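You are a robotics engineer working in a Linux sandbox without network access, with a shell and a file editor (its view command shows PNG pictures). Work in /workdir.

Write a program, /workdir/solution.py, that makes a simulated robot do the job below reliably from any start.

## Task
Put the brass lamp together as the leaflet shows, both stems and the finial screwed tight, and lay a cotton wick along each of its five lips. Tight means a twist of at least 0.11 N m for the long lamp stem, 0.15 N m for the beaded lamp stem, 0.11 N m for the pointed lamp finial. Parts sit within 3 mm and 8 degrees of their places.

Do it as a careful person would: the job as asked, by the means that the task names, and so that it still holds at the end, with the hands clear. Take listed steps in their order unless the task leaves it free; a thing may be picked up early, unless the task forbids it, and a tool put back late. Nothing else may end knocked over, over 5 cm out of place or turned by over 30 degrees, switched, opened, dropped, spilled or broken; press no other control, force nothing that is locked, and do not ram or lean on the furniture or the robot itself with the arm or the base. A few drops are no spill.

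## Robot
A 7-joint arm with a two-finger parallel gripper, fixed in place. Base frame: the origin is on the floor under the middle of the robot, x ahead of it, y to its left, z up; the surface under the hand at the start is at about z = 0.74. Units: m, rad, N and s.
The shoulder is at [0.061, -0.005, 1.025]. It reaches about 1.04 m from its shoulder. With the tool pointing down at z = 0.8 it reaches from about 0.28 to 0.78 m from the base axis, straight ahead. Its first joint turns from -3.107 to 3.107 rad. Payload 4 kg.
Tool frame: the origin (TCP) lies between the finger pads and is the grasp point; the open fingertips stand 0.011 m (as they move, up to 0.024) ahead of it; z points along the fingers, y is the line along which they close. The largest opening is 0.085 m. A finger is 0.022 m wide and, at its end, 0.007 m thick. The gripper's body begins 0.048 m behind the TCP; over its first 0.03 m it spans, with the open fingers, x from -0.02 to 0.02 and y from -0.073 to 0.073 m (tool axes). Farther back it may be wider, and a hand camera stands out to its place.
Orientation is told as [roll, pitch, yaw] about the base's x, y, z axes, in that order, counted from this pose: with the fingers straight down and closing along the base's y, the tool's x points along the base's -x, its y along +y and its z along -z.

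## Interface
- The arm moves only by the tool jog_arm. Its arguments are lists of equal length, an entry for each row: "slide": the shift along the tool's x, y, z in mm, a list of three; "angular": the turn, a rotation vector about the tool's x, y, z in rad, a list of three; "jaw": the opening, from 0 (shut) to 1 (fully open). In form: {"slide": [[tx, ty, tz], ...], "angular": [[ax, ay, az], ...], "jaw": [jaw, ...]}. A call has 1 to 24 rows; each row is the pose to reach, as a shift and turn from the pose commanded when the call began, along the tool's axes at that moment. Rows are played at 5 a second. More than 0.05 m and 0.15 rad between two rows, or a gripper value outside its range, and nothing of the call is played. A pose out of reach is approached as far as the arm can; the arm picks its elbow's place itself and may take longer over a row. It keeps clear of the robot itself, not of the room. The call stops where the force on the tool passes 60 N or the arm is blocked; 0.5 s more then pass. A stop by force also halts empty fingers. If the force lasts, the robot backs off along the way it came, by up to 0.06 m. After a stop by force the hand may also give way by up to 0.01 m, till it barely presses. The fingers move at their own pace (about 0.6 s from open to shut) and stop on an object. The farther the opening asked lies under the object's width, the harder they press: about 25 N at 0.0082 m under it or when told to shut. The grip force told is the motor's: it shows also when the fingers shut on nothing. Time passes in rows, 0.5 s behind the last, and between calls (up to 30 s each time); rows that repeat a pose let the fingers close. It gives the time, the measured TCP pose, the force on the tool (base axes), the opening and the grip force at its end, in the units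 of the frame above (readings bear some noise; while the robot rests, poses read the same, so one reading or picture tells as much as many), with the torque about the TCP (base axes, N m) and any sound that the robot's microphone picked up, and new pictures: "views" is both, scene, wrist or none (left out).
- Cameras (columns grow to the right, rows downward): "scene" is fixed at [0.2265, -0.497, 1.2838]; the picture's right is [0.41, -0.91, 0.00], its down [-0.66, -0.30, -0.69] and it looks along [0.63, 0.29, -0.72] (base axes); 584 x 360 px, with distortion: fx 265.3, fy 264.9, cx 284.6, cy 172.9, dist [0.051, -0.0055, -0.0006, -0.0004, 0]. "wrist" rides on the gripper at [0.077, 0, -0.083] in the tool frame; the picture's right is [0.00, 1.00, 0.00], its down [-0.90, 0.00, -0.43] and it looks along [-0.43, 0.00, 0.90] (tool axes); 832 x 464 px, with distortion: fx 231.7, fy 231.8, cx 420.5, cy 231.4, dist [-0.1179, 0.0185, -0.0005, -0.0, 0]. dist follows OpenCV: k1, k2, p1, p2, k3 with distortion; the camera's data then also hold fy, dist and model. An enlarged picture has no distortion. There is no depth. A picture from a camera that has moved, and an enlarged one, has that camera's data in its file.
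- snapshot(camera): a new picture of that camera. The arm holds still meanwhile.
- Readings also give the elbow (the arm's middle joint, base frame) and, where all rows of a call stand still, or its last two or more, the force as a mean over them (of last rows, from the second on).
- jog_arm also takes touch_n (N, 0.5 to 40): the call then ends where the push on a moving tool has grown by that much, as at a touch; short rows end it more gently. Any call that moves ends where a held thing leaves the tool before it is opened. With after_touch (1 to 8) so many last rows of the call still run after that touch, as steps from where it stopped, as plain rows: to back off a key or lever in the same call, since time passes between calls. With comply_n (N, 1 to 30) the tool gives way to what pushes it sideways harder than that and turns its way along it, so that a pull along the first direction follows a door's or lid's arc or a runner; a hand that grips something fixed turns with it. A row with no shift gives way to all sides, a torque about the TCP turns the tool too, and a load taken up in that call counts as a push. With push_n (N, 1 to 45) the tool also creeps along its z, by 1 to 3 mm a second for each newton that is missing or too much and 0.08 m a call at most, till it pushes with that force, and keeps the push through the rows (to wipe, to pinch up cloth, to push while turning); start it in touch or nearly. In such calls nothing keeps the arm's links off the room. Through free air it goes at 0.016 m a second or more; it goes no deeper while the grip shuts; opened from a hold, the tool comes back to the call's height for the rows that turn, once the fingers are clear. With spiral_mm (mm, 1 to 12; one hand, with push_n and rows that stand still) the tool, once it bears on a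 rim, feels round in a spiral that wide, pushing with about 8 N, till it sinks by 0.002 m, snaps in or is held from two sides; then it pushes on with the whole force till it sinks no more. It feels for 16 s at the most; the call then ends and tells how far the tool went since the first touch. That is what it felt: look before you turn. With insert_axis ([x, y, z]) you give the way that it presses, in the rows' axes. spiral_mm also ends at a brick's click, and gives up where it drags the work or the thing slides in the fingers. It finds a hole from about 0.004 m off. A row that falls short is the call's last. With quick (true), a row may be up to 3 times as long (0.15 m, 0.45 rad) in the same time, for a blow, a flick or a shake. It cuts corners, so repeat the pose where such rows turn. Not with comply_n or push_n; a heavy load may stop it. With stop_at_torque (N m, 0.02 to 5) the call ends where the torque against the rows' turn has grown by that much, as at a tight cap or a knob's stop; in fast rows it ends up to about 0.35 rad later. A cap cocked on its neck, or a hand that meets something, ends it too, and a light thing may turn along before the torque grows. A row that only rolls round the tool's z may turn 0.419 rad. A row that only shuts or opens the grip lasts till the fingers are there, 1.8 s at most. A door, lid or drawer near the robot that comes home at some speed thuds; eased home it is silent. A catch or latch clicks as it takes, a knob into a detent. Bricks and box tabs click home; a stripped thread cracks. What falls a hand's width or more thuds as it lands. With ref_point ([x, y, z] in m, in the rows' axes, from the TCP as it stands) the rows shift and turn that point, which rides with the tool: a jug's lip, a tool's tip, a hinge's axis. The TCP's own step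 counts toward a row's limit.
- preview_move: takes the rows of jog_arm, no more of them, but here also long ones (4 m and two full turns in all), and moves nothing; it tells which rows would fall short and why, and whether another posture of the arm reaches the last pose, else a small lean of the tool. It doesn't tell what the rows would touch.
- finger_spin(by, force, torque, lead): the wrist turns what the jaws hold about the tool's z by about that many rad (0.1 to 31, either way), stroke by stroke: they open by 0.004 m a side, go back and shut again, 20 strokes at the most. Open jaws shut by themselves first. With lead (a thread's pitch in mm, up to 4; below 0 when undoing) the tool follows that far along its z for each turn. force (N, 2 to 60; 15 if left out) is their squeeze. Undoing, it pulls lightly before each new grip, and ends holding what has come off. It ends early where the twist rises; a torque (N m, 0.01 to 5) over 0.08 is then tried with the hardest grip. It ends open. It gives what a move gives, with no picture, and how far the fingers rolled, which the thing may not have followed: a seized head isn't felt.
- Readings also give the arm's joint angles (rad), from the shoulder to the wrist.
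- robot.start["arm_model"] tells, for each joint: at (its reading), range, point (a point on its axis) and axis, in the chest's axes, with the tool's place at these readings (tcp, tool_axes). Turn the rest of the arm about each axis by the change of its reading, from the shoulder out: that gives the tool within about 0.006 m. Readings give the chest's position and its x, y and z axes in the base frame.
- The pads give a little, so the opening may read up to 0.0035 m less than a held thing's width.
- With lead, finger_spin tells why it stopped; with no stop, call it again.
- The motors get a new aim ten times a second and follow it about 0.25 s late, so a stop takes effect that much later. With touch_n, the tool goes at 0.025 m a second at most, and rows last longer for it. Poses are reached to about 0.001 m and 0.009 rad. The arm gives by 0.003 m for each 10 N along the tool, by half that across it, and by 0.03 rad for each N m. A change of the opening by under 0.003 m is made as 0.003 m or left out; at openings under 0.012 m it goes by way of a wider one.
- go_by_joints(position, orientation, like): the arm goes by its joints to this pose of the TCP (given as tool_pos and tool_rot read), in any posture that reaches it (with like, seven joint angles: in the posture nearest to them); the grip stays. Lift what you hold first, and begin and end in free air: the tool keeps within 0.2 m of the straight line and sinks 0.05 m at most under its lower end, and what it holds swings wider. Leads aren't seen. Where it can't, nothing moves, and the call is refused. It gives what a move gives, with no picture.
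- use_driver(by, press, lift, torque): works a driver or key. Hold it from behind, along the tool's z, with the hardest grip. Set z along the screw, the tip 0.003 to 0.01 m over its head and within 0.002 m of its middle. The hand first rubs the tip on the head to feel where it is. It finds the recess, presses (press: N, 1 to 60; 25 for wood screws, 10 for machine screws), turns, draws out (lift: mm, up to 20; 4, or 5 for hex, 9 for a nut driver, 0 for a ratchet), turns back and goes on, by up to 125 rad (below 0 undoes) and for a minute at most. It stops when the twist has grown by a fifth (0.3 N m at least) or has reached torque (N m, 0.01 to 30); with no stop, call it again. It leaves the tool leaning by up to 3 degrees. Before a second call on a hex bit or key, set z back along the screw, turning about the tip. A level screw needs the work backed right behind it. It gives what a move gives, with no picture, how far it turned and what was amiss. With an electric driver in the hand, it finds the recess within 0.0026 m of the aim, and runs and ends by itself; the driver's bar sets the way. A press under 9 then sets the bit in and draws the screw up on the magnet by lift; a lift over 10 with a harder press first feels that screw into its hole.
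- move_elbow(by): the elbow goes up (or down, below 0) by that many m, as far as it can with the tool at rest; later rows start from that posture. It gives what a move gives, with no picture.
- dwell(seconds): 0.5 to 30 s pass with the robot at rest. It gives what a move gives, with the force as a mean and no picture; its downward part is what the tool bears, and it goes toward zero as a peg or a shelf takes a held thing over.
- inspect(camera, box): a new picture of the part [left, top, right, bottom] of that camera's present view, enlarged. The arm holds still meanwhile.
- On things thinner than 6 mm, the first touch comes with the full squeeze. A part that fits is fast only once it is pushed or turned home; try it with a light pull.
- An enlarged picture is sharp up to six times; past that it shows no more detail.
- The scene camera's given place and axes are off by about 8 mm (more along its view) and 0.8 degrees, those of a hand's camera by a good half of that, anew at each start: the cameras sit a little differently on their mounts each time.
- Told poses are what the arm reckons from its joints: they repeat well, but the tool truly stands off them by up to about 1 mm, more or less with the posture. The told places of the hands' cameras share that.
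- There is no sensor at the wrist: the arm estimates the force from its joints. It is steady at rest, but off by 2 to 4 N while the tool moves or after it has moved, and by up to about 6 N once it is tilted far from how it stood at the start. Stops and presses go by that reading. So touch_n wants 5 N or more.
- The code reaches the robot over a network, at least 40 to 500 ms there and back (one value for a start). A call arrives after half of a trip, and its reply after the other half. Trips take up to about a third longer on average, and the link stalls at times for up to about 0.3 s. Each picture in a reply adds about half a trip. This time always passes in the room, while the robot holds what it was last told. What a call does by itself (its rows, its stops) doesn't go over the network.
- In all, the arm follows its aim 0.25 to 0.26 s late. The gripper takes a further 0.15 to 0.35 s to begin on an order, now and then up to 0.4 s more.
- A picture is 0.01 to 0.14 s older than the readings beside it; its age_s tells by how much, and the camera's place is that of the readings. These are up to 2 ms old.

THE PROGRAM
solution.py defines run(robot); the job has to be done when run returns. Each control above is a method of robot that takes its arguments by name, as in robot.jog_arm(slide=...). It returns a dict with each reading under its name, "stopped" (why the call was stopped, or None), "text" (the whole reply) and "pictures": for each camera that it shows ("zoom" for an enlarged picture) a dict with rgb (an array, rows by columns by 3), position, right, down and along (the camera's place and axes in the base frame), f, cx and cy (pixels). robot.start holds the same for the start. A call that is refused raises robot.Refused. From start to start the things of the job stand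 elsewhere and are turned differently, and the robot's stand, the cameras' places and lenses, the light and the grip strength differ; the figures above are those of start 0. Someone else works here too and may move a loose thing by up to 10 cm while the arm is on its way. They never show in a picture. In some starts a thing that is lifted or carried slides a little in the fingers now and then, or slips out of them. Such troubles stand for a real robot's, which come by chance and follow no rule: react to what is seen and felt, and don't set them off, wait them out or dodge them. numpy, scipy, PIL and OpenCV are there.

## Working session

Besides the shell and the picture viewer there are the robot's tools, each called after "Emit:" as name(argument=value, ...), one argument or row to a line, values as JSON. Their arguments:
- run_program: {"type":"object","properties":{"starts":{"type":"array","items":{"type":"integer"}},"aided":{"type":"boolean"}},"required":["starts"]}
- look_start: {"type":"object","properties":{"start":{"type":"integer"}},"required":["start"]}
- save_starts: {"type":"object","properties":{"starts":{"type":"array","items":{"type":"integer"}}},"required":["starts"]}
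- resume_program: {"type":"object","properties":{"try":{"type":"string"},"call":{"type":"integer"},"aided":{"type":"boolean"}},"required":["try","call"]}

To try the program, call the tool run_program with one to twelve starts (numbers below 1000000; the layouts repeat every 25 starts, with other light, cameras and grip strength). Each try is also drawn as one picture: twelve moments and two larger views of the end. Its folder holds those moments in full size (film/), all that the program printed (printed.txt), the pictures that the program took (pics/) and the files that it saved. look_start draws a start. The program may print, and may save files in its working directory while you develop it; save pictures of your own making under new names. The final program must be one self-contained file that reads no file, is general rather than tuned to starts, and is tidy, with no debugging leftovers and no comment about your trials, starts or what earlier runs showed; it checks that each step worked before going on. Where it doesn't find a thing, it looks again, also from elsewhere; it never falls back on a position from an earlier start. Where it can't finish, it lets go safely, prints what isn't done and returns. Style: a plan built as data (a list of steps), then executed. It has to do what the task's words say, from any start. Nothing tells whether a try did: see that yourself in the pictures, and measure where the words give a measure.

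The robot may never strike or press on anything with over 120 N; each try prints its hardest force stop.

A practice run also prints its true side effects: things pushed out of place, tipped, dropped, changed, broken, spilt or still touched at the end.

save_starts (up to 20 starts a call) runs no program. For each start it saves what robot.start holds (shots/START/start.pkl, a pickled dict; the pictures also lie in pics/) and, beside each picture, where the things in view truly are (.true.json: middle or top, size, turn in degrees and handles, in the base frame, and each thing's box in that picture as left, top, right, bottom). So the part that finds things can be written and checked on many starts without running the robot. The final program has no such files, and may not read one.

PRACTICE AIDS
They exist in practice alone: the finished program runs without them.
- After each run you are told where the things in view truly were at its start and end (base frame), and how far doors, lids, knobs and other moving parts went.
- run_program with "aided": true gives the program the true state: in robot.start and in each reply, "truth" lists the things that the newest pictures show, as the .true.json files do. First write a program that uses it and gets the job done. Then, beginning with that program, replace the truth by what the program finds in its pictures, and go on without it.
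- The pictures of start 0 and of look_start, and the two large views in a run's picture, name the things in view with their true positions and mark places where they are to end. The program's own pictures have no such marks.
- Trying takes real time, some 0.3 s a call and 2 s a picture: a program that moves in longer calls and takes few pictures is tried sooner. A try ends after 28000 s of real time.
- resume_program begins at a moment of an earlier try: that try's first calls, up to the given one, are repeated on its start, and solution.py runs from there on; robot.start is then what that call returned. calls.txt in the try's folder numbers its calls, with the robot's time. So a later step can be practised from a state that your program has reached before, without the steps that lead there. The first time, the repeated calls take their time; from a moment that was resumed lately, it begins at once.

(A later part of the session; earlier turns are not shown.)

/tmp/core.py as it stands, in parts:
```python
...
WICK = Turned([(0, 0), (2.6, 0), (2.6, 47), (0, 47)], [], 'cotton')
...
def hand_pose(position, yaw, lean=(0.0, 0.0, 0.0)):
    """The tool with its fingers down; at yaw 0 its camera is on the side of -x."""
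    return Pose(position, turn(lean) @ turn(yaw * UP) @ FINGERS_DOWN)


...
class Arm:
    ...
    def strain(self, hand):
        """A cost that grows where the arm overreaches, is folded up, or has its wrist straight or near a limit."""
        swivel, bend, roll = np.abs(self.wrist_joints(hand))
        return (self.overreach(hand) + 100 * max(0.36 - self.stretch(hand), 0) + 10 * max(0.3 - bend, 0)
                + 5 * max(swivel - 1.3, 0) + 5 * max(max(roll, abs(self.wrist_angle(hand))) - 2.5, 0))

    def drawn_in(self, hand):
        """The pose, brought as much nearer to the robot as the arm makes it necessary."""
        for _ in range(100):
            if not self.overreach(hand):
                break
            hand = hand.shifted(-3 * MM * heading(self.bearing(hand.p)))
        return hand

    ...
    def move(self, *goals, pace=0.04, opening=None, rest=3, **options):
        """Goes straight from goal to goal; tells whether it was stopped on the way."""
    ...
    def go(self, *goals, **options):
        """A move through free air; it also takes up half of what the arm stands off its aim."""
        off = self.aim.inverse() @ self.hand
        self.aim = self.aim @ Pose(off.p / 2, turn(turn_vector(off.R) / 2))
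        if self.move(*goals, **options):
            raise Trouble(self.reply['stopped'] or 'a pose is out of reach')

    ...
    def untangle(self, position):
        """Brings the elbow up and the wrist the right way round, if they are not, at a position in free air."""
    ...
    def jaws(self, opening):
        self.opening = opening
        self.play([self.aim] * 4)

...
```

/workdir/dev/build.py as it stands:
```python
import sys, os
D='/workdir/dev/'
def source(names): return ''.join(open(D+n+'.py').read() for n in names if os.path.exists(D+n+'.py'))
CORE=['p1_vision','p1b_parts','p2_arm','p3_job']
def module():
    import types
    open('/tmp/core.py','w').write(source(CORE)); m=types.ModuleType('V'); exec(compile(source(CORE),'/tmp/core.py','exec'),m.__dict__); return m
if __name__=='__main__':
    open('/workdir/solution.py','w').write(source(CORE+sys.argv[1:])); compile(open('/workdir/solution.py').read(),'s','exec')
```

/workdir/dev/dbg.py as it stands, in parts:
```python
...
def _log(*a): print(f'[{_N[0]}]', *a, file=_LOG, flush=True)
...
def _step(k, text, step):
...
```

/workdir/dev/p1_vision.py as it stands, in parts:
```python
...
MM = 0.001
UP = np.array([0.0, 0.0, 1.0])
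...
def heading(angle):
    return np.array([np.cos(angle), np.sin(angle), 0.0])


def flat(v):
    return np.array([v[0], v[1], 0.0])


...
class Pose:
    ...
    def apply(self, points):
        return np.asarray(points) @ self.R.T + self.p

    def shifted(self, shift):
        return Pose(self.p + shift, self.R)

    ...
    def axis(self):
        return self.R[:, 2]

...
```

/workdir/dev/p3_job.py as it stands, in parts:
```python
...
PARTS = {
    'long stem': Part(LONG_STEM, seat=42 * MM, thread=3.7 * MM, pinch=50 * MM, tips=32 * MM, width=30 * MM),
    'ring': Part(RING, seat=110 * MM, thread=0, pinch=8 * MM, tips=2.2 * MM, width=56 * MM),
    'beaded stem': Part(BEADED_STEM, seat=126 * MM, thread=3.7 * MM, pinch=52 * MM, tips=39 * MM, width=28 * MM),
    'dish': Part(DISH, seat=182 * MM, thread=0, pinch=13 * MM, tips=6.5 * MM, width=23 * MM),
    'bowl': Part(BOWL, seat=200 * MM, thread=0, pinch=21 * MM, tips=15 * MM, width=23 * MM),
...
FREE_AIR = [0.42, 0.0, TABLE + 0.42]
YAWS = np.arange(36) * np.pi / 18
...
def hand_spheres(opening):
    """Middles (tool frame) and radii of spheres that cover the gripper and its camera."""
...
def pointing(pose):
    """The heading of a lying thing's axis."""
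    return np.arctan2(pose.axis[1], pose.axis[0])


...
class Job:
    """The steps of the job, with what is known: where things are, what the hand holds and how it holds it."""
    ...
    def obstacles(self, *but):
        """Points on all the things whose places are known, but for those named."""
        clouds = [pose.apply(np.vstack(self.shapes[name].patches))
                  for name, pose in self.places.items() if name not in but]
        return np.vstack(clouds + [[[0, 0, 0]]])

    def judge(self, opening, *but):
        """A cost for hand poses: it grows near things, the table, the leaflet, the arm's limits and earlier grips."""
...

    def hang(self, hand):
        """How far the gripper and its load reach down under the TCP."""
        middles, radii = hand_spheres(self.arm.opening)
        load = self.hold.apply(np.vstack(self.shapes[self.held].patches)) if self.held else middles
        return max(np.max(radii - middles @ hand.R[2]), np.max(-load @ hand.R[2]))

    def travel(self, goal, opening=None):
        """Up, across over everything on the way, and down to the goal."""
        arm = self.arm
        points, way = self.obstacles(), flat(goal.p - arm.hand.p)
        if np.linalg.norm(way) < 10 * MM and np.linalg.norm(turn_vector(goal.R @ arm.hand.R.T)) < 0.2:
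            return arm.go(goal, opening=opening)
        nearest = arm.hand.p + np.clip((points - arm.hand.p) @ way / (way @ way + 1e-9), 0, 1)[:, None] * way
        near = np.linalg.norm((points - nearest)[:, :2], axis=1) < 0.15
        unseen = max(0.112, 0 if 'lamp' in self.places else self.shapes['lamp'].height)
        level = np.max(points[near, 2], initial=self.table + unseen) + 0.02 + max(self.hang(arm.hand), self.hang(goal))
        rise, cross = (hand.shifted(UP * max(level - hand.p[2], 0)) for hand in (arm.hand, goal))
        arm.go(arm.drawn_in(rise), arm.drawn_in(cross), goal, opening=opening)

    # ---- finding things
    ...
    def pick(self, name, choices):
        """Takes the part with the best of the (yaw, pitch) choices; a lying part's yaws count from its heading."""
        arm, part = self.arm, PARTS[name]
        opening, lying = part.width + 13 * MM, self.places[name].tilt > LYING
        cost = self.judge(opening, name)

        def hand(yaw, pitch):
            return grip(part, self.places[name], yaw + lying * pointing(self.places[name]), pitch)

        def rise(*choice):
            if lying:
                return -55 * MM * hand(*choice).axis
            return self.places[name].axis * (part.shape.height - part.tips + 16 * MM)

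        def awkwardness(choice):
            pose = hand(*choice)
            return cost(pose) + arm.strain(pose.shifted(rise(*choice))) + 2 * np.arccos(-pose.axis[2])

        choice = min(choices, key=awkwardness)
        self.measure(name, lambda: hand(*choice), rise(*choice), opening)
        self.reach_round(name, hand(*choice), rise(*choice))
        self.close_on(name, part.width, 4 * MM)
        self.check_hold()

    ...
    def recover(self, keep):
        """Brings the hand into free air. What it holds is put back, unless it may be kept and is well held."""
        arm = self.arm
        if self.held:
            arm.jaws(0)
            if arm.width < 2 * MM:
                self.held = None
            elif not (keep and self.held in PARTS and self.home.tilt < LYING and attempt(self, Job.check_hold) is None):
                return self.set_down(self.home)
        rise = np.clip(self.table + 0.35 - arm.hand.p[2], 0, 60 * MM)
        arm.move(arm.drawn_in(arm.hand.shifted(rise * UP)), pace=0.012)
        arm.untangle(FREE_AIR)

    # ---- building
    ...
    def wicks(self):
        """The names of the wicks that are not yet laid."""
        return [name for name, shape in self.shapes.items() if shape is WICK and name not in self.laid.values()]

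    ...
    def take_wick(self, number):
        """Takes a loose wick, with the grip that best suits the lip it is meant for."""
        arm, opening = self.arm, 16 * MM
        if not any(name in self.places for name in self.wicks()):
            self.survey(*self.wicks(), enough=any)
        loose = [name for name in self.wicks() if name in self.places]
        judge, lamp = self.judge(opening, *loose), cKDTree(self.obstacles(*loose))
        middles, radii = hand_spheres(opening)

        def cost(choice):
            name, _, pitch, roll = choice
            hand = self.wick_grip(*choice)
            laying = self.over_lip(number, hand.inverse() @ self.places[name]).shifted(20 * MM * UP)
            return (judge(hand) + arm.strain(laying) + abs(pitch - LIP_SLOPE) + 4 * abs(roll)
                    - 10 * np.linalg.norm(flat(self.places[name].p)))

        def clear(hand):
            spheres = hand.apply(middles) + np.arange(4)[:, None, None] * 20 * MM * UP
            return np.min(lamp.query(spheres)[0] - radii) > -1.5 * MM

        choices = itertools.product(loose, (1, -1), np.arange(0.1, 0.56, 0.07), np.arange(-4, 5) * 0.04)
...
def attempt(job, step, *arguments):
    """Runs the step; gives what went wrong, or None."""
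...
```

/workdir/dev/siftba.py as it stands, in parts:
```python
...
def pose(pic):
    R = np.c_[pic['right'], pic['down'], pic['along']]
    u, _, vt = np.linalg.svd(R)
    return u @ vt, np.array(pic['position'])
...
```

View /tmp/a.png

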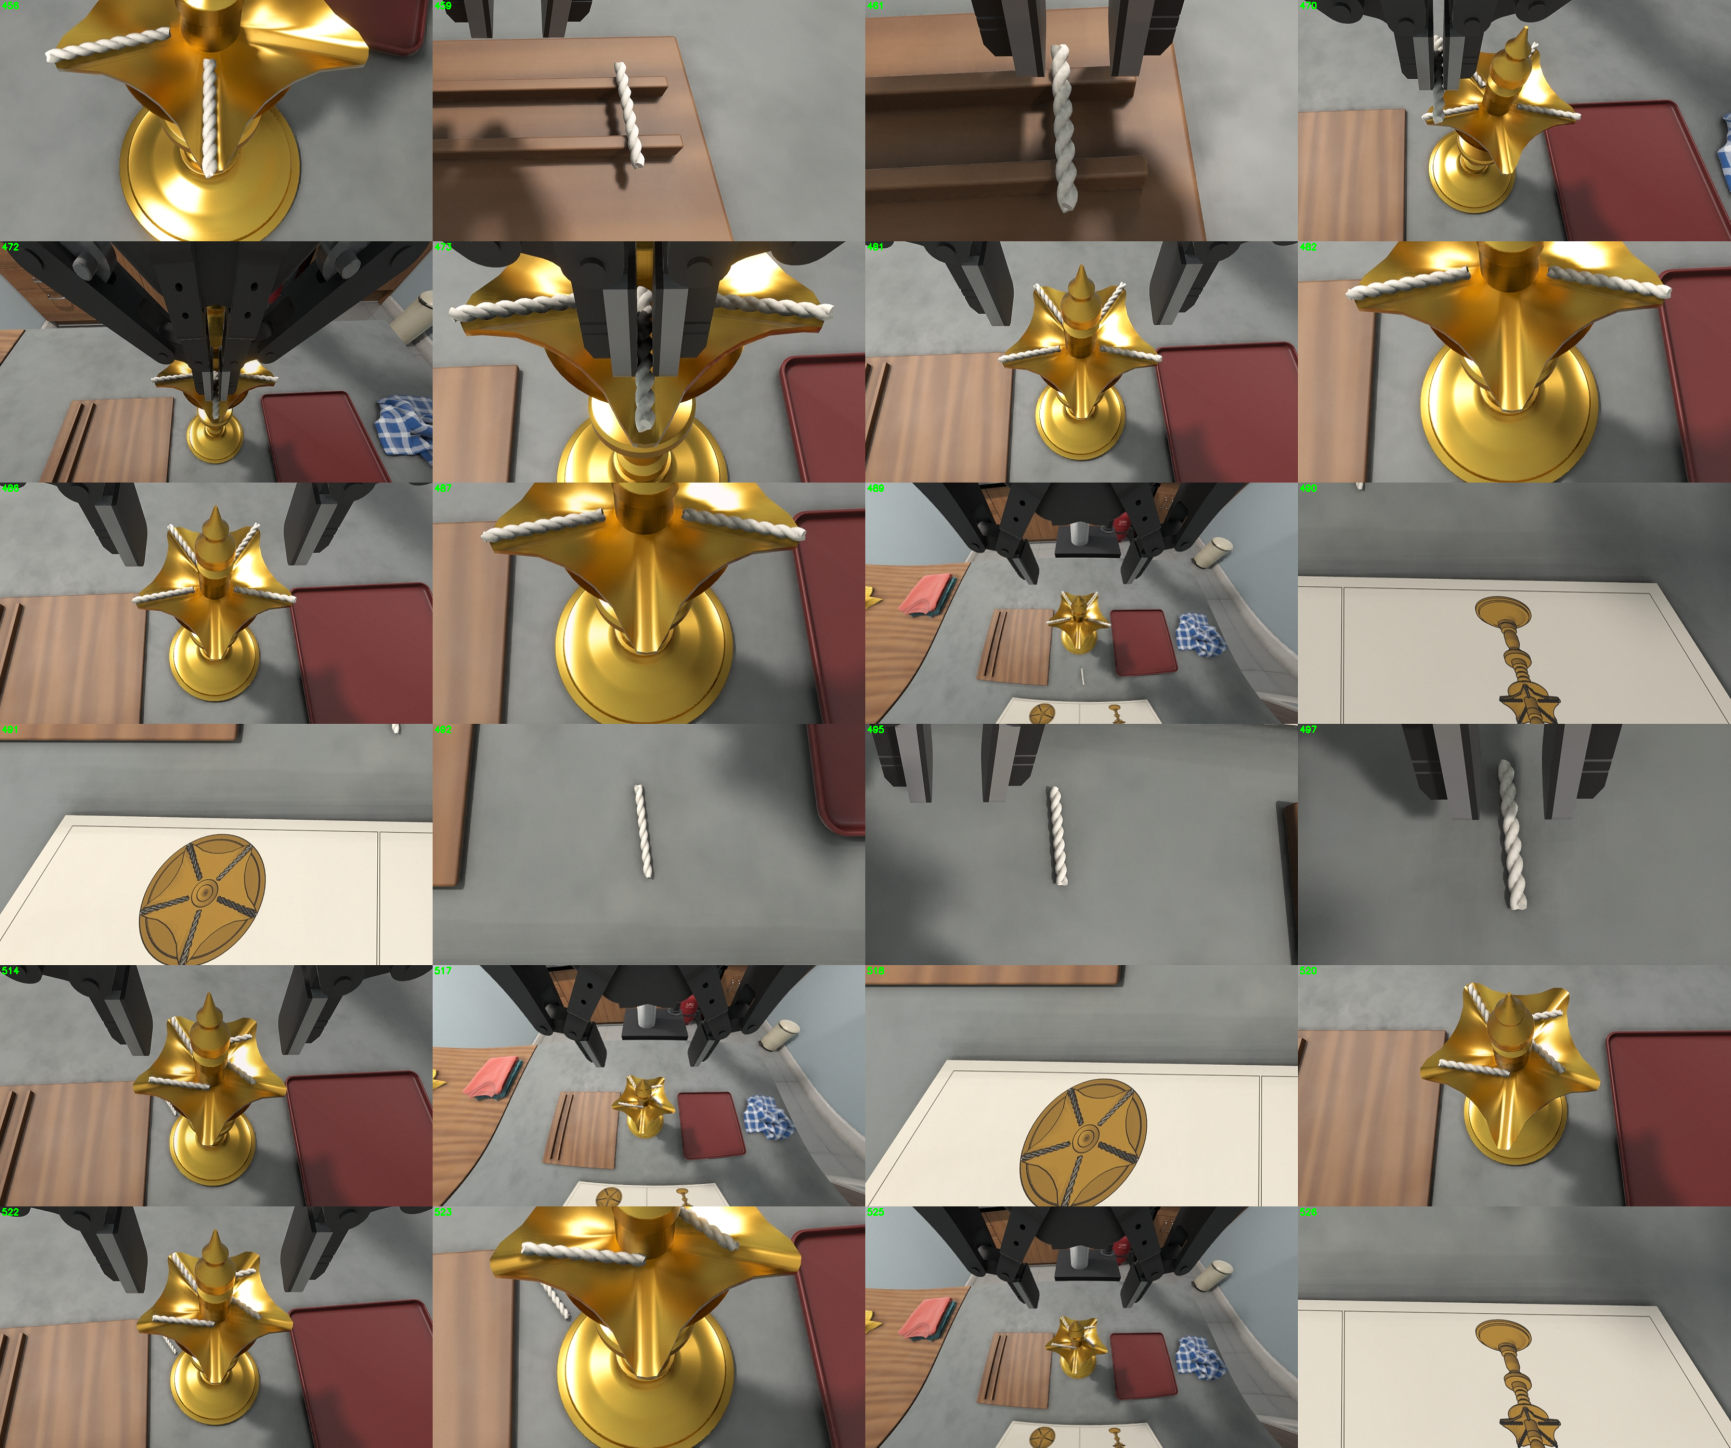

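```bash
cd /workdir; sed -n 40,150p dev/p2_arm.py; sed -n 418,436p runs/058_start70/calls.txt; cat > solution.py <<'E'
import numpy as np, cv2
def run(robot):
    def show(tag):
        r = robot.inspect(camera='wrist', box=[300, 200, 540, 334])
        cv2.imwrite(f'p_{tag}.png', r['pictures']['zoom']['rgb'][::-1, ::-1, ::-1])
        print(tag, r.get('tool_pos'), r.get('width'), r.get('wrist_force'),
              [(np.round(t['centre'], 4).tolist(), t.get('tilt')) for t in r.get('truth', []) if t['name'] == 'cotton wick' and t['centre'][0] > 0.6])
    s = robot.start
    print(s['text'][:600])
    show('0')
    w = s['width']
    robot.jog_arm(slide=[[0, 0, 0]] * 4, angular=[[0, 0, 0]] * 4, jaw=[(w + 0.0065) / 0.085] * 4, views='none')
    show('1')
    for k in range(3):
        robot.jog_arm(slide=[[0, 0, -12]], angular=[[0, 0, 0]], jaw=[(w + 0.0065) / 0.085], views='none')
        show(str(2 + k))
E
```

```text
    def note(self, reply):
        self.reply = reply
        self.hand = Pose(reply['tool_pos'], Rotation.from_euler('xyz', reply['tool_rot']).as_matrix() @ FINGERS_DOWN)
        self.width = reply['width']
        return reply

    def bearing(self, position):
        return np.arctan2(*(position - self.shoulder)[1::-1])

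    def wrist_angle(self, hand):
        """About where the last joint stands at this pose."""
        return wrap(yaw_and_lean(hand)[0] - self.bearing(hand.p) - np.pi)

    def stretch(self, hand):
        return np.linalg.norm(hand.p - WRIST_LENGTH * hand.axis - self.shoulder)

    def wrist_joints(self, hand):
        """The angles of the last three joints at this pose, with the elbow up."""
        to_wrist, length = unit(hand.p - WRIST_LENGTH * hand.axis - self.shoulder), self.stretch(hand)
        droop = np.arccos(np.clip((length ** 2 + FOREARM ** 2 - UPPER_ARM ** 2) / (2 * length * FOREARM), -1, 1))
        level = unit(np.cross(UP, to_wrist))
        forearm = turn(level * droop) @ to_wrist
        hinge = unit(np.cross(forearm, hand.axis))
        return (np.arctan2(np.cross(hinge, level) @ forearm, level @ hinge),
                np.arccos(np.clip(forearm @ hand.axis, -1, 1)),
                np.arctan2(hinge @ hand.R[:, 0], -hinge @ hand.R[:, 1]))

    def overreach(self, hand):
        """Grows from 0 where the arm is near its full stretch or its wrist is bent as far as it goes."""
        return 300 * max(self.stretch(hand) - WRIST_REACH, 0) + 20 * max(self.wrist_joints(hand)[1] - WRIST_BEND, 0)

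    def strain(self, hand):
        """A cost that grows where the arm overreaches, is folded up, or has its wrist straight or near a limit."""
        swivel, bend, roll = np.abs(self.wrist_joints(hand))
        return (self.overreach(hand) + 100 * max(0.36 - self.stretch(hand), 0) + 10 * max(0.3 - bend, 0)
                + 5 * max(swivel - 1.3, 0) + 5 * max(max(roll, abs(self.wrist_angle(hand))) - 2.5, 0))

    def drawn_in(self, hand):
        """The pose, brought as much nearer to the robot as the arm makes it necessary."""
        for _ in range(100):
            if not self.overreach(hand):
                break
            hand = hand.shifted(-3 * MM * heading(self.bearing(hand.p)))
        return hand

    def play(self, poses, **options):
        """Runs through the poses; tells whether a touch or a stop ended that early."""
        while poses:
            rows, poses = poses[:21], poses[21:]
            steps = [self.aim.inverse() @ pose for pose in rows]
            reply = self.note(self.robot.jog_arm(
                slide=[(step.p / MM).tolist() for step in steps],
                angular=[turn_vector(step.R).tolist() for step in steps],
                jaw=[self.opening / FULL_OPENING] * len(rows), views='none', **options))
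            if reply['stopped'] or 'out of reach' in reply['text']:
                self.aim = self.hand
                return True
            self.aim = rows[-1]
        return False

    def line(self, start, goal, pace, wrist):
        """Poses from start, where the last joint is at wrist, straight to goal, easing in and out."""
        (yaw, lean), (_, goal_lean) = yaw_and_lean(start), yaw_and_lean(goal)
        here = wrist + wrap(self.wrist_angle(start) - wrist)
        swing = self.wrist_angle(goal) - here + self.bearing(goal.p) - self.bearing(start.p)
        if abs(wrap(swing)) < 0.3 and abs(here + wrap(swing)) < 3.5:
            swing = wrap(swing)
        rows = max(np.linalg.norm(goal.p - start.p) / pace, np.hypot(swing, np.linalg.norm(goal_lean - lean)) / 0.125)
        speeds = np.array([1.0] if rows <= 0.5 else [0.5] + [1.0] * int(np.ceil(rows - 1)) + [0.5])
        poses = [hand_pose(start.p + s * (goal.p - start.p), yaw + s * swing, lean + s * (goal_lean - lean))
                 for s in np.cumsum(speeds) / speeds.sum()]
        return poses, here + swing - self.bearing(goal.p) + self.bearing(start.p)

    def move(self, *goals, pace=0.04, opening=None, rest=3, **options):
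        """Goes straight from goal to goal; tells whether it was stopped on the way."""
        self.opening = self.opening if opening is None else opening
        poses, start, wrist = [], self.aim, self.reply['joint angles'][6]
        for goal in goals:
            part, wrist = self.line(start, goal, pace, wrist)
            poses, start = poses + part, goal
        return self.play(poses + poses[-1:] * rest, **options)

    def go(self, *goals, **options):
        """A move through free air; it also takes up half of what the arm stands off its aim."""
        off = self.aim.inverse() @ self.hand
        self.aim = self.aim @ Pose(off.p / 2, turn(turn_vector(off.R) / 2))
        if self.move(*goals, **options):
            raise Trouble(self.reply['stopped'] or 'a pose is out of reach')

    def settle(self, goal, point=(0, 0, 0)):
        """Goes to a near goal until the point (tool frame) is as close to its place as the arm can bring it."""
        for tolerance in np.array([0.3, 0.4, 0.5, 0.6, 0.7]) * MM:
            if (np.linalg.norm(self.hand.apply(point) - goal.apply(point)) < tolerance
                    and np.linalg.norm(turn_vector(self.hand.R @ goal.R.T)) < 0.012):
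                break
            self.go(goal, pace=0.02)

    def feel(self, shift, force, pace=2 * MM):
        """Shifts the tool until it touches something; tells whether it did."""
        return self.move(self.aim.shifted(shift), pace=pace, rest=0, touch_n=force)

    def feel_to(self, goal, beyond=0.0, force=6, pace=2 * MM):
        """Feels its way to the goal or a little beyond; a touch well before it has to be felt again, more firmly."""
        way = unit(goal.p - self.aim.p)
        for push in (force, force + 4):
            touched = self.feel(way * ((goal.p - self.aim.p) @ way + beyond), push, pace)
            if not touched or (goal.p - self.hand.p) @ way < 2.5 * MM:
                return True
        return False

    def untangle(self, position):
418 1162.3 s jog_arm
419 1163.9 s jog_arm
420 1165.9 s jog_arm
421 1167.9 s jog_arm
422 1170.4 s jog_arm
423 1175.4 s jog_arm
424 1177.2 s jog_arm
425 1177.5 s inspect
426 1181.3 s jog_arm
427 1181.6 s inspect
428 1182.3 s inspect
429 1184.0 s jog_arm
430 1185.6 s jog_arm
431 1187.6 s jog_arm
432 1189.6 s jog_arm
433 1191.6 s jog_arm
434 1193.2 s jog_arm
435 1195.3 s jog_arm
436 1195.6 s inspect
```

Emit:
resume_program(
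  try="058_start70",
  call=431,
  aided=true,
)

```text
start 70: the program ran to its end; ended at 1195 s after 9 calls; force stops 0; side effects: none; picture: runs/059_start70/film.png
truly, at the start (base frame, m): lamp foot middle [0.575, -0.001, 0.765], turned -82.0 degrees; lamp ring middle [0.532, 0.282, 0.752], turned 91.0 degrees; round drip dish middle [0.53, -0.175, 0.757], turned 90.0 degrees; star oil bowl middle [0.69, -0.189, 0.761], turned 12.0 degrees; cotton wick middle [0.513, -0.303, 0.76], turned -90.0 degrees; cotton wick middle [0.559, -0.303, 0.76], turned -90.0 degrees; cotton wick middle [0.605, -0.303, 0.76], turned -90.0 degrees; cotton wick middle [0.651, -0.303, 0.76], turned -90.0 degrees; cotton wick middle [0.697, -0.303, 0.76], turned -90.0 degrees; long lamp stem middle [0.653, 0.173, 0.79], turned 91.0 degrees; beaded lamp stem middle [0.652, 0.283, 0.798], turned 91.0 degrees; pointed lamp finial middle [0.533, 0.172, 0.777], turned 91.0 degrees; wick board middle [0.605, -0.225, 0.749], turned -90.0 degrees; lamp leaflet middle [0.875, 0.0, 0.873], turned -91.0 degrees; lamp stem tray middle [0.593, 0.227, 0.746], turned -89.0 degrees
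truly, at the end (base frame, m): lamp foot middle [0.575, -0.001, 0.765], turned -82.0 degrees; lamp ring middle [0.576, -0.001, 0.858], turned 38.0 degrees; round drip dish middle [0.575, -0.001, 0.931], turned 110.0 degrees; star oil bowl middle [0.572, 0.002, 0.953], turned 52.0 degrees; cotton wick middle [0.616, -0.003, 0.952], turned 178.0 degrees; cotton wick middle [0.589, 0.036, 0.952], turned 70.0 degrees; cotton wick middle [0.586, -0.041, 0.952], turned -75.0 degrees; cotton wick middle [0.543, 0.023, 0.952], turned 142.0 degrees; long lamp stem middle [0.575, -0.001, 0.828], turned 80.0 degrees; beaded lamp stem middle [0.575, -0.001, 0.92], turned 41.0 degrees; pointed lamp finial middle [0.575, -0.001, 0.999], turned -139.0 degrees; lamp leaflet middle [0.875, 0.0, 0.873], turned -91.0 degrees; wick board middle [0.605, -0.225, 0.749], turned -90.0 degrees; lamp stem tray middle [0.593, 0.227, 0.746], turned -89.0 degrees
t: 1187.6
tool_pos: [0.6124, -0.0033, 0.9817]
tool_rot: [0.0, -0.007, 3.105]
wrist_force: [0.6, -0.2, 2.4]
torque: [0.05, 0.06, 0.22]
width: 0.0051
gripper_force: 18.9
joint angles: [0.052, 0.632, 0.117, 1.175, -0.07, 1.346, 0.021]
elbow: [0.3091, 0.0079, 1.3642]
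joints allow a turn about the tool's z of: [3.491, -3.665]
chest position: [-0.0002, 0.0001, 1.0248]
chest axes: [[1.0, 0.0, 0.0], [0.0, 1.0, 0.0], [0.0, 0.0, 1.0]]
0 None None None [([0.616, -0.003, 0.962], 81)]
1 None None None [([0.616, -0.003, 0.952], 116)]
2 None None None [([0.616, -0.003, 0.952], 116)]
3 None None None [([0.616, -0.003, 0.952], 116)]
4 None None None [([0.616, -0.003, 0.952], 116)]
```

```bash
cd /workdir; python3 dev/build.py; cmp solution.py dev/final_v9.py && echo restored; ls -d runs/059*; ls runs/059*/; cat runs/059*/printed.txt
```

```text
restored
runs/059_start70
calls.txt
film
film.png
p_0.png
p_1.png
p_2.png
p_3.png
p_4.png
pics
printed.txt
solution.py
t: 1187.6
tool_pos: [0.6124, -0.0033, 0.9817]
tool_rot: [0.0, -0.007, 3.105]
wrist_force: [0.6, -0.2, 2.4]
torque: [0.05, 0.06, 0.22]
width: 0.0051
gripper_force: 18.9
joint angles: [0.052, 0.632, 0.117, 1.175, -0.07, 1.346, 0.021]
elbow: [0.3091, 0.0079, 1.3642]
joints allow a turn about the tool's z of: [3.491, -3.665]
chest position: [-0.0002, 0.0001, 1.0248]
chest axes: [[1.0, 0.0, 0.0], [0.0, 1.0, 0.0], [0.0, 0.0, 1.0]]
0 None None None [([0.616, -0.003, 0.962], 81)]
1 None None None [([0.616, -0.003, 0.952], 116)]
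2 None None None [([0.616, -0.003, 0.952], 116)]
3 None None None [([0.616, -0.003, 0.952], 116)]
4 None None None [([0.616, -0.003, 0.952], 116)]
```

```bash
cd /workdir; cat > solution.py <<'E'
import numpy as np, cv2
def run(robot):
    s = robot.start
    print(s['text'][:260])
    for k in range(2):
        r = robot.snapshot(camera='wrist')
        print([(np.round(t['centre'], 4).tolist(), t.get('tilt')) for t in r.get('truth', []) if t['name'] == 'cotton wick' and t['centre'][0] > 0.6])
        robot.dwell(seconds=1)
E
```

```text
(no output)
```

Emit:
resume_program(
  try="058_start70",
  call=432,
  aided=true,
)

```text
start 70: the program ran to its end; ended at 1194 s after 4 calls; force stops 0; side effects: none; picture: runs/060_start70/film.png
truly, at the start (base frame, m): lamp foot middle [0.575, -0.001, 0.765], turned -82.0 degrees; lamp ring middle [0.532, 0.282, 0.752], turned 91.0 degrees; round drip dish middle [0.53, -0.175, 0.757], turned 90.0 degrees; star oil bowl middle [0.69, -0.189, 0.761], turned 12.0 degrees; cotton wick middle [0.513, -0.303, 0.76], turned -90.0 degrees; cotton wick middle [0.559, -0.303, 0.76], turned -90.0 degrees; cotton wick middle [0.605, -0.303, 0.76], turned -90.0 degrees; cotton wick middle [0.651, -0.303, 0.76], turned -90.0 degrees; cotton wick middle [0.697, -0.303, 0.76], turned -90.0 degrees; long lamp stem middle [0.653, 0.173, 0.79], turned 91.0 degrees; beaded lamp stem middle [0.652, 0.283, 0.798], turned 91.0 degrees; pointed lamp finial middle [0.533, 0.172, 0.777], turned 91.0 degrees; wick board middle [0.605, -0.225, 0.749], turned -90.0 degrees; lamp leaflet middle [0.875, 0.0, 0.873], turned -91.0 degrees; lamp stem tray middle [0.593, 0.227, 0.746], turned -89.0 degrees
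truly, at the end (base frame, m): lamp foot middle [0.575, -0.001, 0.765], turned -82.0 degrees; lamp ring middle [0.576, -0.001, 0.858], turned 38.0 degrees; round drip dish middle [0.575, -0.001, 0.931], turned 110.0 degrees; star oil bowl middle [0.572, 0.002, 0.953], turned 52.0 degrees; cotton wick middle [0.707, 0.01, 0.743], turned 7.0 degrees; cotton wick middle [0.589, 0.036, 0.952], turned 70.0 degrees; cotton wick middle [0.586, -0.041, 0.952], turned -75.0 degrees; cotton wick middle [0.544, 0.023, 0.952], turned 142.0 degrees; long lamp stem middle [0.575, -0.001, 0.828], turned 80.0 degrees; beaded lamp stem middle [0.575, -0.001, 0.92], turned 41.0 degrees; pointed lamp finial middle [0.575, -0.001, 0.999], turned -139.0 degrees; lamp leaflet middle [0.875, 0.0, 0.873], turned -91.0 degrees; wick board middle [0.605, -0.225, 0.749], turned -90.0 degrees; lamp stem tray middle [0.593, 0.227, 0.746], turned -89.0 degrees
t: 1189.6
tool_pos: [0.6124, -0.0034, 0.9818]
tool_rot: [0.0, -0.007, 3.105]
wrist_force: [0.8, -0.4, 2.5]
mean force: [0.77, -0.35, 2.53]
torque: [0.11, 0.11, 0.14]
width: 0.0119
gripper_force: 0.2
joint angles: [0.052, 0.632, 0.117, 1.175, -0.07, 1.347, 0.02
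[([0.707, 0.01, 0.743], 63)]
[([0.707, 0.01, 0.743], 63)]
```

Emit:
resume_program(
  try="058_start70",
  call=434,
  aided=true,
)

```text
start 70: the program ran to its end; ended at 1198 s after 4 calls; force stops 0; side effects: none; picture: runs/061_start70/film.png
truly, at the start (base frame, m): lamp foot middle [0.575, -0.001, 0.765], turned -82.0 degrees; lamp ring middle [0.532, 0.282, 0.752], turned 91.0 degrees; round drip dish middle [0.53, -0.175, 0.757], turned 90.0 degrees; star oil bowl middle [0.69, -0.189, 0.761], turned 12.0 degrees; cotton wick middle [0.513, -0.303, 0.76], turned -90.0 degrees; cotton wick middle [0.559, -0.303, 0.76], turned -90.0 degrees; cotton wick middle [0.605, -0.303, 0.76], turned -90.0 degrees; cotton wick middle [0.651, -0.303, 0.76], turned -90.0 degrees; cotton wick middle [0.697, -0.303, 0.76], turned -90.0 degrees; long lamp stem middle [0.653, 0.173, 0.79], turned 91.0 degrees; beaded lamp stem middle [0.652, 0.283, 0.798], turned 91.0 degrees; pointed lamp finial middle [0.533, 0.172, 0.777], turned 91.0 degrees; wick board middle [0.605, -0.225, 0.749], turned -90.0 degrees; lamp leaflet middle [0.875, 0.0, 0.873], turned -91.0 degrees; lamp stem tray middle [0.593, 0.227, 0.746], turned -89.0 degrees
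truly, at the end (base frame, m): lamp foot middle [0.575, -0.001, 0.765], turned -82.0 degrees; lamp ring middle [0.576, -0.001, 0.858], turned 38.0 degrees; round drip dish middle [0.575, -0.001, 0.931], turned 110.0 degrees; star oil bowl middle [0.572, 0.002, 0.953], turned 52.0 degrees; cotton wick middle [0.707, 0.01, 0.743], turned 7.0 degrees; cotton wick middle [0.589, 0.036, 0.952], turned 70.0 degrees; cotton wick middle [0.586, -0.041, 0.952], turned -75.0 degrees; cotton wick middle [0.543, -0.024, 0.952], turned 35.0 degrees; cotton wick middle [0.544, 0.023, 0.952], turned 142.0 degrees; long lamp stem middle [0.575, -0.001, 0.828], turned 80.0 degrees; beaded lamp stem middle [0.575, -0.001, 0.92], turned 41.0 degrees; pointed lamp finial middle [0.575, -0.001, 0.999], turned -139.0 degrees; lamp leaflet middle [0.875, 0.0, 0.873], turned -91.0 degrees; wick board middle [0.605, -0.225, 0.749], turned -90.0 degrees; lamp stem tray middle [0.593, 0.227, 0.746], turned -89.0 degrees
t: 1193.2
tool_pos: [0.6187, -0.0032, 0.9998]
tool_rot: [0.005, 0.0, 3.105]
wrist_force: [-0.6, 0.1, 1.8]
mean force: [-0.65, -0.08, 2.07]
torque: [-0.03, 0.03, -0.02]
width: 0.0605
gripper_force: 0.2
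joint angles: [0.056, 0.632, 0.119, 1.114, -0.065, 1.398, 0
[([0.707, 0.01, 0.743], 63)]
[([0.707, 0.01, 0.743], 63)]
```

```bash
cd /workdir; python3 dev/build.py; cmp solution.py dev/final_v9.py && echo restored
```

```text
restored
```

```bash
cd /workdir; python3 - <<'E'
p='dev/p3_job.py'; s=open(p).read()
def rep(a,b):
    global s
    assert s.count(a)==1,a
    s=s.replace(a,b)
rep('''    def hang(self, hand):
''','''    def gauge(self, opening, *but):
        """A measure for ways through poses that are turned alike: the least room from hand and load to things."""
        things = cKDTree(self.obstacles(*but))
        middles, radii = hand_spheres(opening)
        if self.held:
            load = self.hold.apply(np.vstack(self.shapes[self.held].patches))[::23]
            middles, radii = np.vstack([middles, load]), np.r_[radii, np.full(len(load), 5 * MM)]

        def room(*poses):
            track = np.vstack([np.linspace(start.p, end.p, 2 + int(np.linalg.norm(end.p - start.p) / (10 * MM)))
                               for start, end in zip(poses, poses[1:])])
            return np.min(things.query(middles @ poses[0].R.T + track[:, None])[0] - radii)

        return room

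    def way_up(self, hand, level, opening):
        """The poses that lead from this one up to the level: straight, or out and round the lamp beside it."""
        def way(lift, shift):
            out = hand.shifted(lift * UP + shift)
            return [hand.shifted(lift * UP), out, self.arm.drawn_in(out.shifted(UP * max(level - out.p[2], 0)))]

        straight = way(0, 0)[-1:]
        if ('lamp' not in self.places or hand.p[2] > self.table + PARTS['bowl'].seat
                or np.linalg.norm(flat(hand.p - self.places['lamp'].p)) < 45 * MM):
            return straight
        to_lamp = self.gauge(opening, *self.places.keys() - {'lamp'})
        if to_lamp(hand, *straight) > min(to_lamp(hand, hand) - 1 * MM, 15 * MM):
            return straight
        room, cost = self.gauge(opening), self.judge(opening)

        def risk(poses):
            near = max(-room(hand, poses[0]), 0) + max(-room(*poses[:2]), 0) + max(25 * MM - room(*poses[1:]), 0)
            return 300 * near + cost(poses[1]) + 5 * np.linalg.norm(poses[1].p - poses[0].p) - 10 * poses[0].p[2]

        return min((way(lift, size * heading(yaw))
                    for lift in (0, 0.02, 0.04) for size in (0.04, 0.08, 0.12, 0.16) for yaw in YAWS[::3]), key=risk)

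    def hang(self, hand):
''')
rep('''        rise, cross = (hand.shifted(UP * max(level - hand.p[2], 0)) for hand in (arm.hand, goal))
        arm.go(arm.drawn_in(rise), arm.drawn_in(cross), goal, opening=opening)
''','''        width = arm.width if opening is None else opening
        poses = self.way_up(arm.hand, level, max(arm.width, width)) + self.way_up(goal, level, width)[::-1]
        arm.go(*poses, goal, opening=opening, pace=0.04 if len(poses) == 2 else 0.015)
''')
rep('''        cost = self.judge(opening, name)

        def hand(yaw, pitch):''','''        cost, room = self.judge(opening, name), self.gauge(opening, *self.places.keys() - {'lamp'})

        def hand(yaw, pitch):''')
rep('''            pose = hand(*choice)
            return cost(pose) + arm.strain(pose.shifted(rise(*choice))) + 2 * np.arccos(-pose.axis[2])
''','''            pose = hand(*choice)
            over = pose.shifted(rise(*choice))
            near = max(10 * MM - room(pose, over, over.shifted(30 * MM * UP)), 0)
            return cost(pose) + arm.strain(over) + 300 * near + 2 * np.arccos(-pose.axis[2])
''')
rep('''        arm.move(arm.drawn_in(arm.hand.shifted(rise * UP)), pace=0.012)
        arm.untangle(FREE_AIR)
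''','''        arm.move(*self.way_up(arm.hand, arm.hand.p[2] + rise, arm.width), pace=0.012)
        arm.untangle(FREE_AIR)
''')
rep('''        judge, lamp = self.judge(opening, *loose), cKDTree(self.obstacles(*loose))
        middles, radii = hand_spheres(opening)
''','''        judge, room = self.judge(opening, *loose), self.gauge(opening, *loose)
''')
rep('''            spheres = hand.apply(middles) + np.arange(4)[:, None, None] * 20 * MM * UP
            return np.min(lamp.query(spheres)[0] - radii) > -1.5 * MM
''','''            return room(hand, hand.shifted(60 * MM * UP)) > -1.5 * MM
''')
open(p,'w').write(s)
E
python3 dev/build.py; awk 'length>120' solution.py; cat dev/wdrop.py; cat dev/mkresume.py | cut -c1-250; sed -n 104,132p dev/p1_vision.py; sed -n 181,228p dev/p1_vision.py; grep "=====" runs/057_start78/dbg.txt | cut -c1-60
```

```text
import random as _rnd
_OUT = []
def _wdrop(job, k):
    arm = job.arm
    if not job.wicks(): return
    job.take_wick(2); name = job.held; lamp = job.places['lamp'].p; _rnd.seed(int(arm.hand.p[0] * 1e5) + k)
    kind = ['rack', 'bowl', 'way', 'rack', 'near'][k % 5]; u = _rnd.uniform
    start = arm.hand
    if kind == 'rack': goal = start.p + [u(-0.01, 0.01), u(-0.01, 0.03), u(0.02, 0.15)]
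    elif kind == 'way': goal = flat(start.p + u(0.1, 0.6) * (lamp - start.p)) + 1.08 * UP
    else: goal = flat(lamp) + (u(0.03, 0.06) if kind == 'bowl' else u(0.06, 0.1)) * heading(u(1.5, 4.8)) + 1.075 * UP
    goal = arm.drawn_in(Pose(goal, turn(u(-0.7, 0.7) * (kind != 'rack') * UP) @ start.R))
    (arm.go if kind == 'rack' else job.travel)(goal)
    arm.jaws(12 * MM); job.held = None; job.robot.dwell(seconds=2)
    others = {n: 10 + i for i, n in enumerate(job.wicks()) if n != name}
    for n, i in others.items(): job.laid[i] = n
    job.recover(False); res = 'FAIL'
    for a in range(4):
        t = attempt(job, Job.take_wick, 2)
        if t is None: res = f'ok{a}'; break
        _log('   retry', t); job.recover(False)
        if 'not found' in str(t) and a: break
    where = job.home if res != 'FAIL' else job.places.get(name)
    _OUT.append((kind, res)); _log('RESULT', kind, res, *(((where.apply(WICK.middle) - lamp) * 1000, 'slope %.0f' % (57.3 * where.axis[2])) if where else ()))
    for n, i in others.items(): del job.laid[i]
    if res == 'FAIL': job.laid[30 + k] = name
    elif k < 5: job.set_down(Pose([0.42 + 0.02 * k, -0.2, job.table + 3 * MM], turn([np.pi / 2, 0, 0])).shifted([0, 0.0235, 0]) if False else Pose([0.42, -0.2, job.table + 3 * MM], job.home.R if abs(job.home.axis[2]) < 0.1 else turn_onto(job.home.axis, unit(flat(job.home.axis))) @ job.home.R).shifted([0, -0.06 * (k - 2), 0]))
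    else: job.travel(arm.drawn_in(hand_pose([0.4, 0.3, 0.9], np.pi))); arm.jaws(0.02); job.held = None; job.shapes.pop(name)
PLAN = [(f'd{k}', _step(20 + k, f'd{k}', _wdrop), (k,)) for k in range(10)]
ATTEMPTS = 3
import sys, pickle, base64, zlib
run, k = sys.argv[1], int(sys.argv[2])
st = pickle.load(open(f'/workdir/runs/{run}/state{k}.pkl', 'rb')); st['start']['pictures'].pop('scene', None)
w = st['start']['pictures']['wrist']; w['rgb'] = w['rgb'][::8, ::8].repeat(8, 0).repeat(8, 1)
print('call', st['call'])
open('/workdir/dev/resume.py', 'w').write(f'''
import base64 as _b64, zlib as _zl
_ST = _pickle.loads(_zl.decompress(_b64.b64decode({base64.b64encode(zlib.compress(pickle.dumps(st)))!r})))
PLAN = PLAN[{k}:]; _N[0] = _ST['call']; _init0 = Job.__init__
def _init(self, robot):
    now = robot.start; robot.start = _ST['start']; _init0(self, robot); a = self.arm
    a.note(now if 'tool_pos' in now else robot.dwell(seconds=0.5)); a.aim, a.opening = a.hand, min(a.width, FULL_OPENING); a.mount = Pose(*_ST['mount']); self.table = _ST['table']; self.back = _ST['back']; self.laid = _ST.get('laid', {{}})
    self.shapes = {{k: Stack([(globals()[s], Pose(p, R)) for s, p, R in v]) if isinstance(v, list) else globals()[v] for k, v in _ST['shapes'].items()}}
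    self.places = {{k: Pose(*v) for k, v in _ST['places'].items()}}
Job.__init__ = _init
''')
    """A turned body: (radius, height) in mm from its underside outward and up, with its sharp creases."""
    CELL = 0.2 * MM
    period = 0.0

    def __init__(self, profile, creases=(), colour='brass'):
        self.profile = np.array(profile, float) * MM
        self.creases, self.colour = set(creases), colour
        self.radius, self.height = self.profile.max(0)
        solid = np.zeros((int(self.height / self.CELL) + 3, int(self.radius / self.CELL) + 3), np.uint8)
        cv2.fillPoly(solid, [np.round(self.profile / self.CELL).astype(np.int32)], 1)
        self.solid = cv2.erode(solid, np.ones((5, 5), np.uint8))
        self.middle = UP * self.CELL * np.average(np.arange(len(solid)), weights=solid @ np.arange(solid.shape[1]))
        a = np.linspace(0, 2 * np.pi, 20, endpoint=False)
        rings = [np.c_[r * np.cos(a), r * np.sin(a), np.full(len(a), z)] for r, z in self.profile]
        self.patches = [np.vstack(pair) for pair in zip(rings, rings[1:])]

    def stances(self):
        """The poses in which the body can rest on the plane z = 0, with its middle over the origin."""
        section = np.vstack([self.profile, self.profile * [-1, 1]])
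        hull = ConvexHull(section)
        for (a, b), (out, up, level) in zip(section[hull.simplices], hull.equations):
            share = (self.middle[::2] - a) @ (b - a) / ((b - a) @ (b - a))
            if out > -1e-6 and up < 0.9 and 0 < share < 1 and np.linalg.norm(b - a) > 6 * MM:
                R = turn_onto(np.array([out, 0, up]), -UP)
                pose = Pose(-flat(R @ self.middle) - level * UP, R)
                count = 1 if abs(out) < 1e-6 else 24
                yield from (Pose([0, 0, 0], turn(UP * 2 * np.pi * k / count)) @ pose for k in range(count))

    def hides(self, points, eye):
    colour = 'brass'
    period = 2 * np.pi / 5

    def __init__(self, rim, hub):
        self.table, self.hub = np.array(rim, float).T * [[np.pi / 180], [MM], [MM]], hub
        self.rim = self.rim_at(np.linspace(0, 2 * np.pi, 240, endpoint=False))
        self.radius, self.height, self.middle = self.table[1].max(), hub.height, hub.middle
        corners = self.rim[::4]
        self.patches = hub.patches + [np.array([[0, 0, 0], a, b]) for a, b in zip(corners, np.roll(corners, 1, 0))]

    def rim_at(self, angles):
        r, z = (np.interp(np.abs(wrap(angles, self.period)), self.table[0], row) for row in self.table[1:])
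        return np.c_[r * np.cos(angles), r * np.sin(angles), z]

    def stances(self):
        return (Pose([0, 0, 0], turn(UP * self.period * k / 12)) for k in range(12))

    def hides(self, points, eye):
        rise = eye[2] - points[:, 2]
        share = (self.rim[:, 2].mean() - points[:, 2]) / np.where(np.abs(rise) < 1e-6, 1e-6, rise)
        x, y, _ = (points + (eye - points) * share[:, None]).T
        covered = np.hypot(x, y) < np.hypot(*self.rim_at(np.arctan2(y, x)).T[:2]) + 2 * MM
        covered &= (share > 0) & (share < 1) & ((points[:, 2] < 1 * MM) | (rise < 0))
        return self.hub.hides(points, eye) | covered

    def contour(self, eye):
        points, tangents = self.hub.contour(eye)
        shown, clear = ~self.hides(points, eye), ~self.hub.hides(self.rim, eye)
        along = unit(np.roll(self.rim, -1, 0) - np.roll(self.rim, 1, 0))
        return np.vstack([points[shown], self.rim[clear]]), np.vstack([tangents[shown], along[clear]])


class Stack:
    """Shapes, each at its pose, that stand as one thing."""
    colour = 'brass'

    def __init__(self, members):
        self.members = list(members)
        self.period = max(shape.period for shape, _ in self.members)
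        self.patches = [pose.apply(patch) for shape, pose in self.members for patch in shape.patches]
        self.radius = max(shape.radius for shape, _ in self.members)
        self.height = np.vstack(self.patches)[:, 2].max()
        self.middle = UP * self.height / 2

    def stances(self):
        count = 12 if self.period else 1
        return (Pose([0, 0, 0], turn(UP * self.period * k / count)) for k in range(count))

[0] ===== 0 find the parts t 0.0 cpu 0 q [-0.99  0.45  0.01 
[11] ===== 1 calibrate the camera t 7.7 cpu 3 q [-0.36  0.61
[32] ===== 2 screw the long stem onto the foot t 49.7 cpu 7 
[72] ===== 3 slide the ring on t 210.4 cpu 9 q [-0.02  0.75 
[99] ===== 4 screw the beaded stem on t 255.0 cpu 11 q [-0.0
[141] ===== 5 slide the dish on t 419.0 cpu 16 q [ 0.    0.6
[167] ===== 6 slide the bowl on t 464.7 cpu 18 q [-0.01  0.6
[198] ===== 7 screw the finial on t 516.2 cpu 21 q [-0.02  0
[233] ===== 8 lay a wick along lip 1 t 745.5 cpu 25 q [-0.02
[275] ===== 9 lay a wick along lip 2 t 811.9 cpu 39 q [-0.25
[300] ===== 10 lay a wick along lip 3 t 860.7 cpu 45 q [ 0.2
[330] ===== 11 lay a wick along lip 4 t 915.5 cpu 51 q [-0.0
[358] ===== 12 lay a wick along lip 5 t 970.0 cpu 61 q [ 0.0
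[383] ===== 13 see that every wick lies in its place t 1014.
```

```bash
cd /workdir; python3 - <<'E'
p='dev/p3_job.py'; s=open(p).read()
def rep(a,b):
    global s
    assert s.count(a)==1,a
    s=s.replace(a,b)
rep('''            near = max(-room(hand, poses[0]), 0) + max(-room(*poses[:2]), 0) + max(25 * MM - room(*poses[1:]), 0)
''','''            near = max(15 * MM - room(hand, *poses[:2]), 0) + max(25 * MM - room(*poses[1:]), 0)
''')
open(p,'w').write(s)
open('dev/dbg.py','a').write('''_wu0 = Job.way_up
def _wu(self, hand, level, opening):
    r = _wu0(self, hand, level, opening)
    if len(r) > 1:
        g = self.gauge(opening, *self.places.keys() - {'lamp'}); st = self.arm.drawn_in(hand.shifted(UP * max(level - hand.p[2], 0)))
        _log('DETOUR', (hand.p - self.places['lamp'].p) * 1000, 'lift %.0f' % (1000 * (r[0].p - hand.p)[2]), (r[1].p - r[0].p) * 1000, 'room start %.0f straight %.0f legs %.0f %.0f' % tuple(1000 * x for x in (g(hand, hand), g(hand, st), g(hand, *r[:2]), g(*r[1:]))))
    return r
Job.way_up = _wu
''')
open('dev/fall.py','w').write('''import random as _rnd
_SPOTS = [(0.132, 0.05, 0.0), (0.11, 0.5, 0.3), (0.12, 1.5, 1.2), (0.125, -0.4, -1.0), (0.10, 3.1, 0.0), (0.14, 0.0, 1.4), (0.105, -1.5, -0.4), (0.115, 2.4, 0.8), (0.10, 0.0, 0.2), (0.15, -0.8, 0.7), (0.09, -2.3, -0.8), (0.09, 1.0, 1.0)]
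def _bowl_wicks(job):
    job.travel(hand_pose([0.5, job.places['lamp'].p[1], job.table + 0.4], np.pi)); r = job.robot.snapshot(camera='wrist')
    return [(t['name'][-4:], np.round(np.array(t['centre']) * 1000).astype(int).tolist()) for t in r['truth'] if (t['name'] == 'cotton wick' and t['centre'][2] > 0.9) or t['name'] == 'lamp foot']
def _fall(job, k):
    arm = job.arm
    if not job.wicks(): return
    if not job.held: job.take_wick(0)
    name, lamp = job.held, job.places['lamp'].p; r, a, yaw = _SPOTS[k]
    others = {n: 10 + i for i, n in enumerate(job.wicks()) if n != name}
    spot = flat(lamp) + r * heading(a)
    cost = job.judge(0.012)
    poses = [hand_pose(spot + (job.table + z) * UP, yaw + turn_, lean * np.cross(UP, heading(a))) for z in (0.05, 0.08) for turn_ in (0, np.pi) for lean in (0, 0.2, 0.4, 0.6)]
    g = job.gauge(0.012, *job.places.keys() - {'lamp'})
    goal = min(poses, key=lambda h: cost(h) + 300 * max(0.02 - g(h, h), 0) + 0.3 * np.arccos(-h.axis[2]))
    _log('DROP', k, (goal.p - lamp) * 1000)
    job.travel(goal); arm.jaws(12 * MM); job.held = None; job.robot.dwell(seconds=1)
    for n, i in others.items(): job.laid[i] = n
    job.recover(False); res = 'FAIL'
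    for n in range(4):
        t = attempt(job, Job.take_wick, 0)
        if t is None: res = f'ok{n}'; break
        _log('   retry', t); where = job.places.get(name); job.recover(False)
        if 'cannot get' in str(t) and n: break
    where = job.home if res != 'FAIL' else None
    _log('RESULT', k, res, *(((where.apply(WICK.middle) - lamp) * 1000, 'heading %.0f' % np.degrees(pointing(where))) if where else ()), _bowl_wicks(job))
    for n, i in others.items(): del job.laid[i]
    if res == 'FAIL': job.laid[30 + k] = name
PLAN = [(f'd{k}', _step(20 + k, f'd{k}', _fall), (k,)) for k in range(len(_SPOTS))]
ATTEMPTS = 3
''')
E
python3 dev/mkresume.py 057_start78 10; python3 dev/build.py dbg resume fall
```

```text
call 300
```

Emit:
resume_program(
  try="057_start78",
  call=300,
  aided=true,
)

```text
start 78: the program ran to its end; ended at 1153 s after 112 calls; force stops 3, the hardest at 67 N; side effects: none; picture: runs/062_start78/film.png
truly, at the start (base frame, m): lamp foot middle [0.601, -0.012, 0.765], turned -91.0 degrees; lamp ring middle [0.514, 0.254, 0.752], turned 100.0 degrees; round drip dish middle [0.492, -0.194, 0.757], turned 6.0 degrees; star oil bowl middle [0.665, -0.175, 0.761], turned -90.0 degrees; cotton wick middle [0.513, -0.303, 0.76], turned -90.0 degrees; cotton wick middle [0.559, -0.303, 0.76], turned -90.0 degrees; cotton wick middle [0.605, -0.303, 0.76], turned -90.0 degrees; cotton wick middle [0.651, -0.303, 0.76], turned -90.0 degrees; long lamp stem middle [0.651, 0.166, 0.79], turned 100.0 degrees; beaded lamp stem middle [0.632, 0.275, 0.798], turned 100.0 degrees; pointed lamp finial middle [0.533, 0.146, 0.777], turned 100.0 degrees; folded red t-shirt middle [0.412, -0.719, 0.771], turned -89.0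 degrees; folded teal t-shirt middle [0.415, -0.714, 0.75], turned -91.0 degrees; wick board middle [0.605, -0.225, 0.749], turned -90.0 degrees
truly, at the end (base frame, m): lamp foot middle [0.601, -0.012, 0.765], turned -91.0 degrees; lamp ring middle [0.601, -0.012, 0.858], turned 60.0 degrees; round drip dish middle [0.601, -0.012, 0.931], turned 37.0 degrees; star oil bowl middle [0.602, -0.007, 0.953], turned -6.0 degrees; cotton wick middle [0.514, -0.303, 0.76], turned -90.0 degrees; cotton wick middle [0.735, -0.015, 0.742], turned -4.0 degrees; cotton wick middle [0.578, -0.036, 0.952], turned 60.0 degrees; cotton wick middle [0.694, -0.303, 0.76], turned -90.0 degrees; long lamp stem middle [0.601, -0.012, 0.828], turned 111.0 degrees; beaded lamp stem middle [0.601, -0.012, 0.92], turned 78.0 degrees; pointed lamp finial middle [0.601, -0.012, 0.999], turned -117.0 degrees; wick board middle [0.605, -0.225, 0.749], turned -90.0 degrees; lamp leaflet middle [0.868, 0.014, 0.873], turned -90.0 degrees
4 troubles; Not done: d1; d2; d3; d4; d5; d6; d7; d8; d9; d10; d11
```

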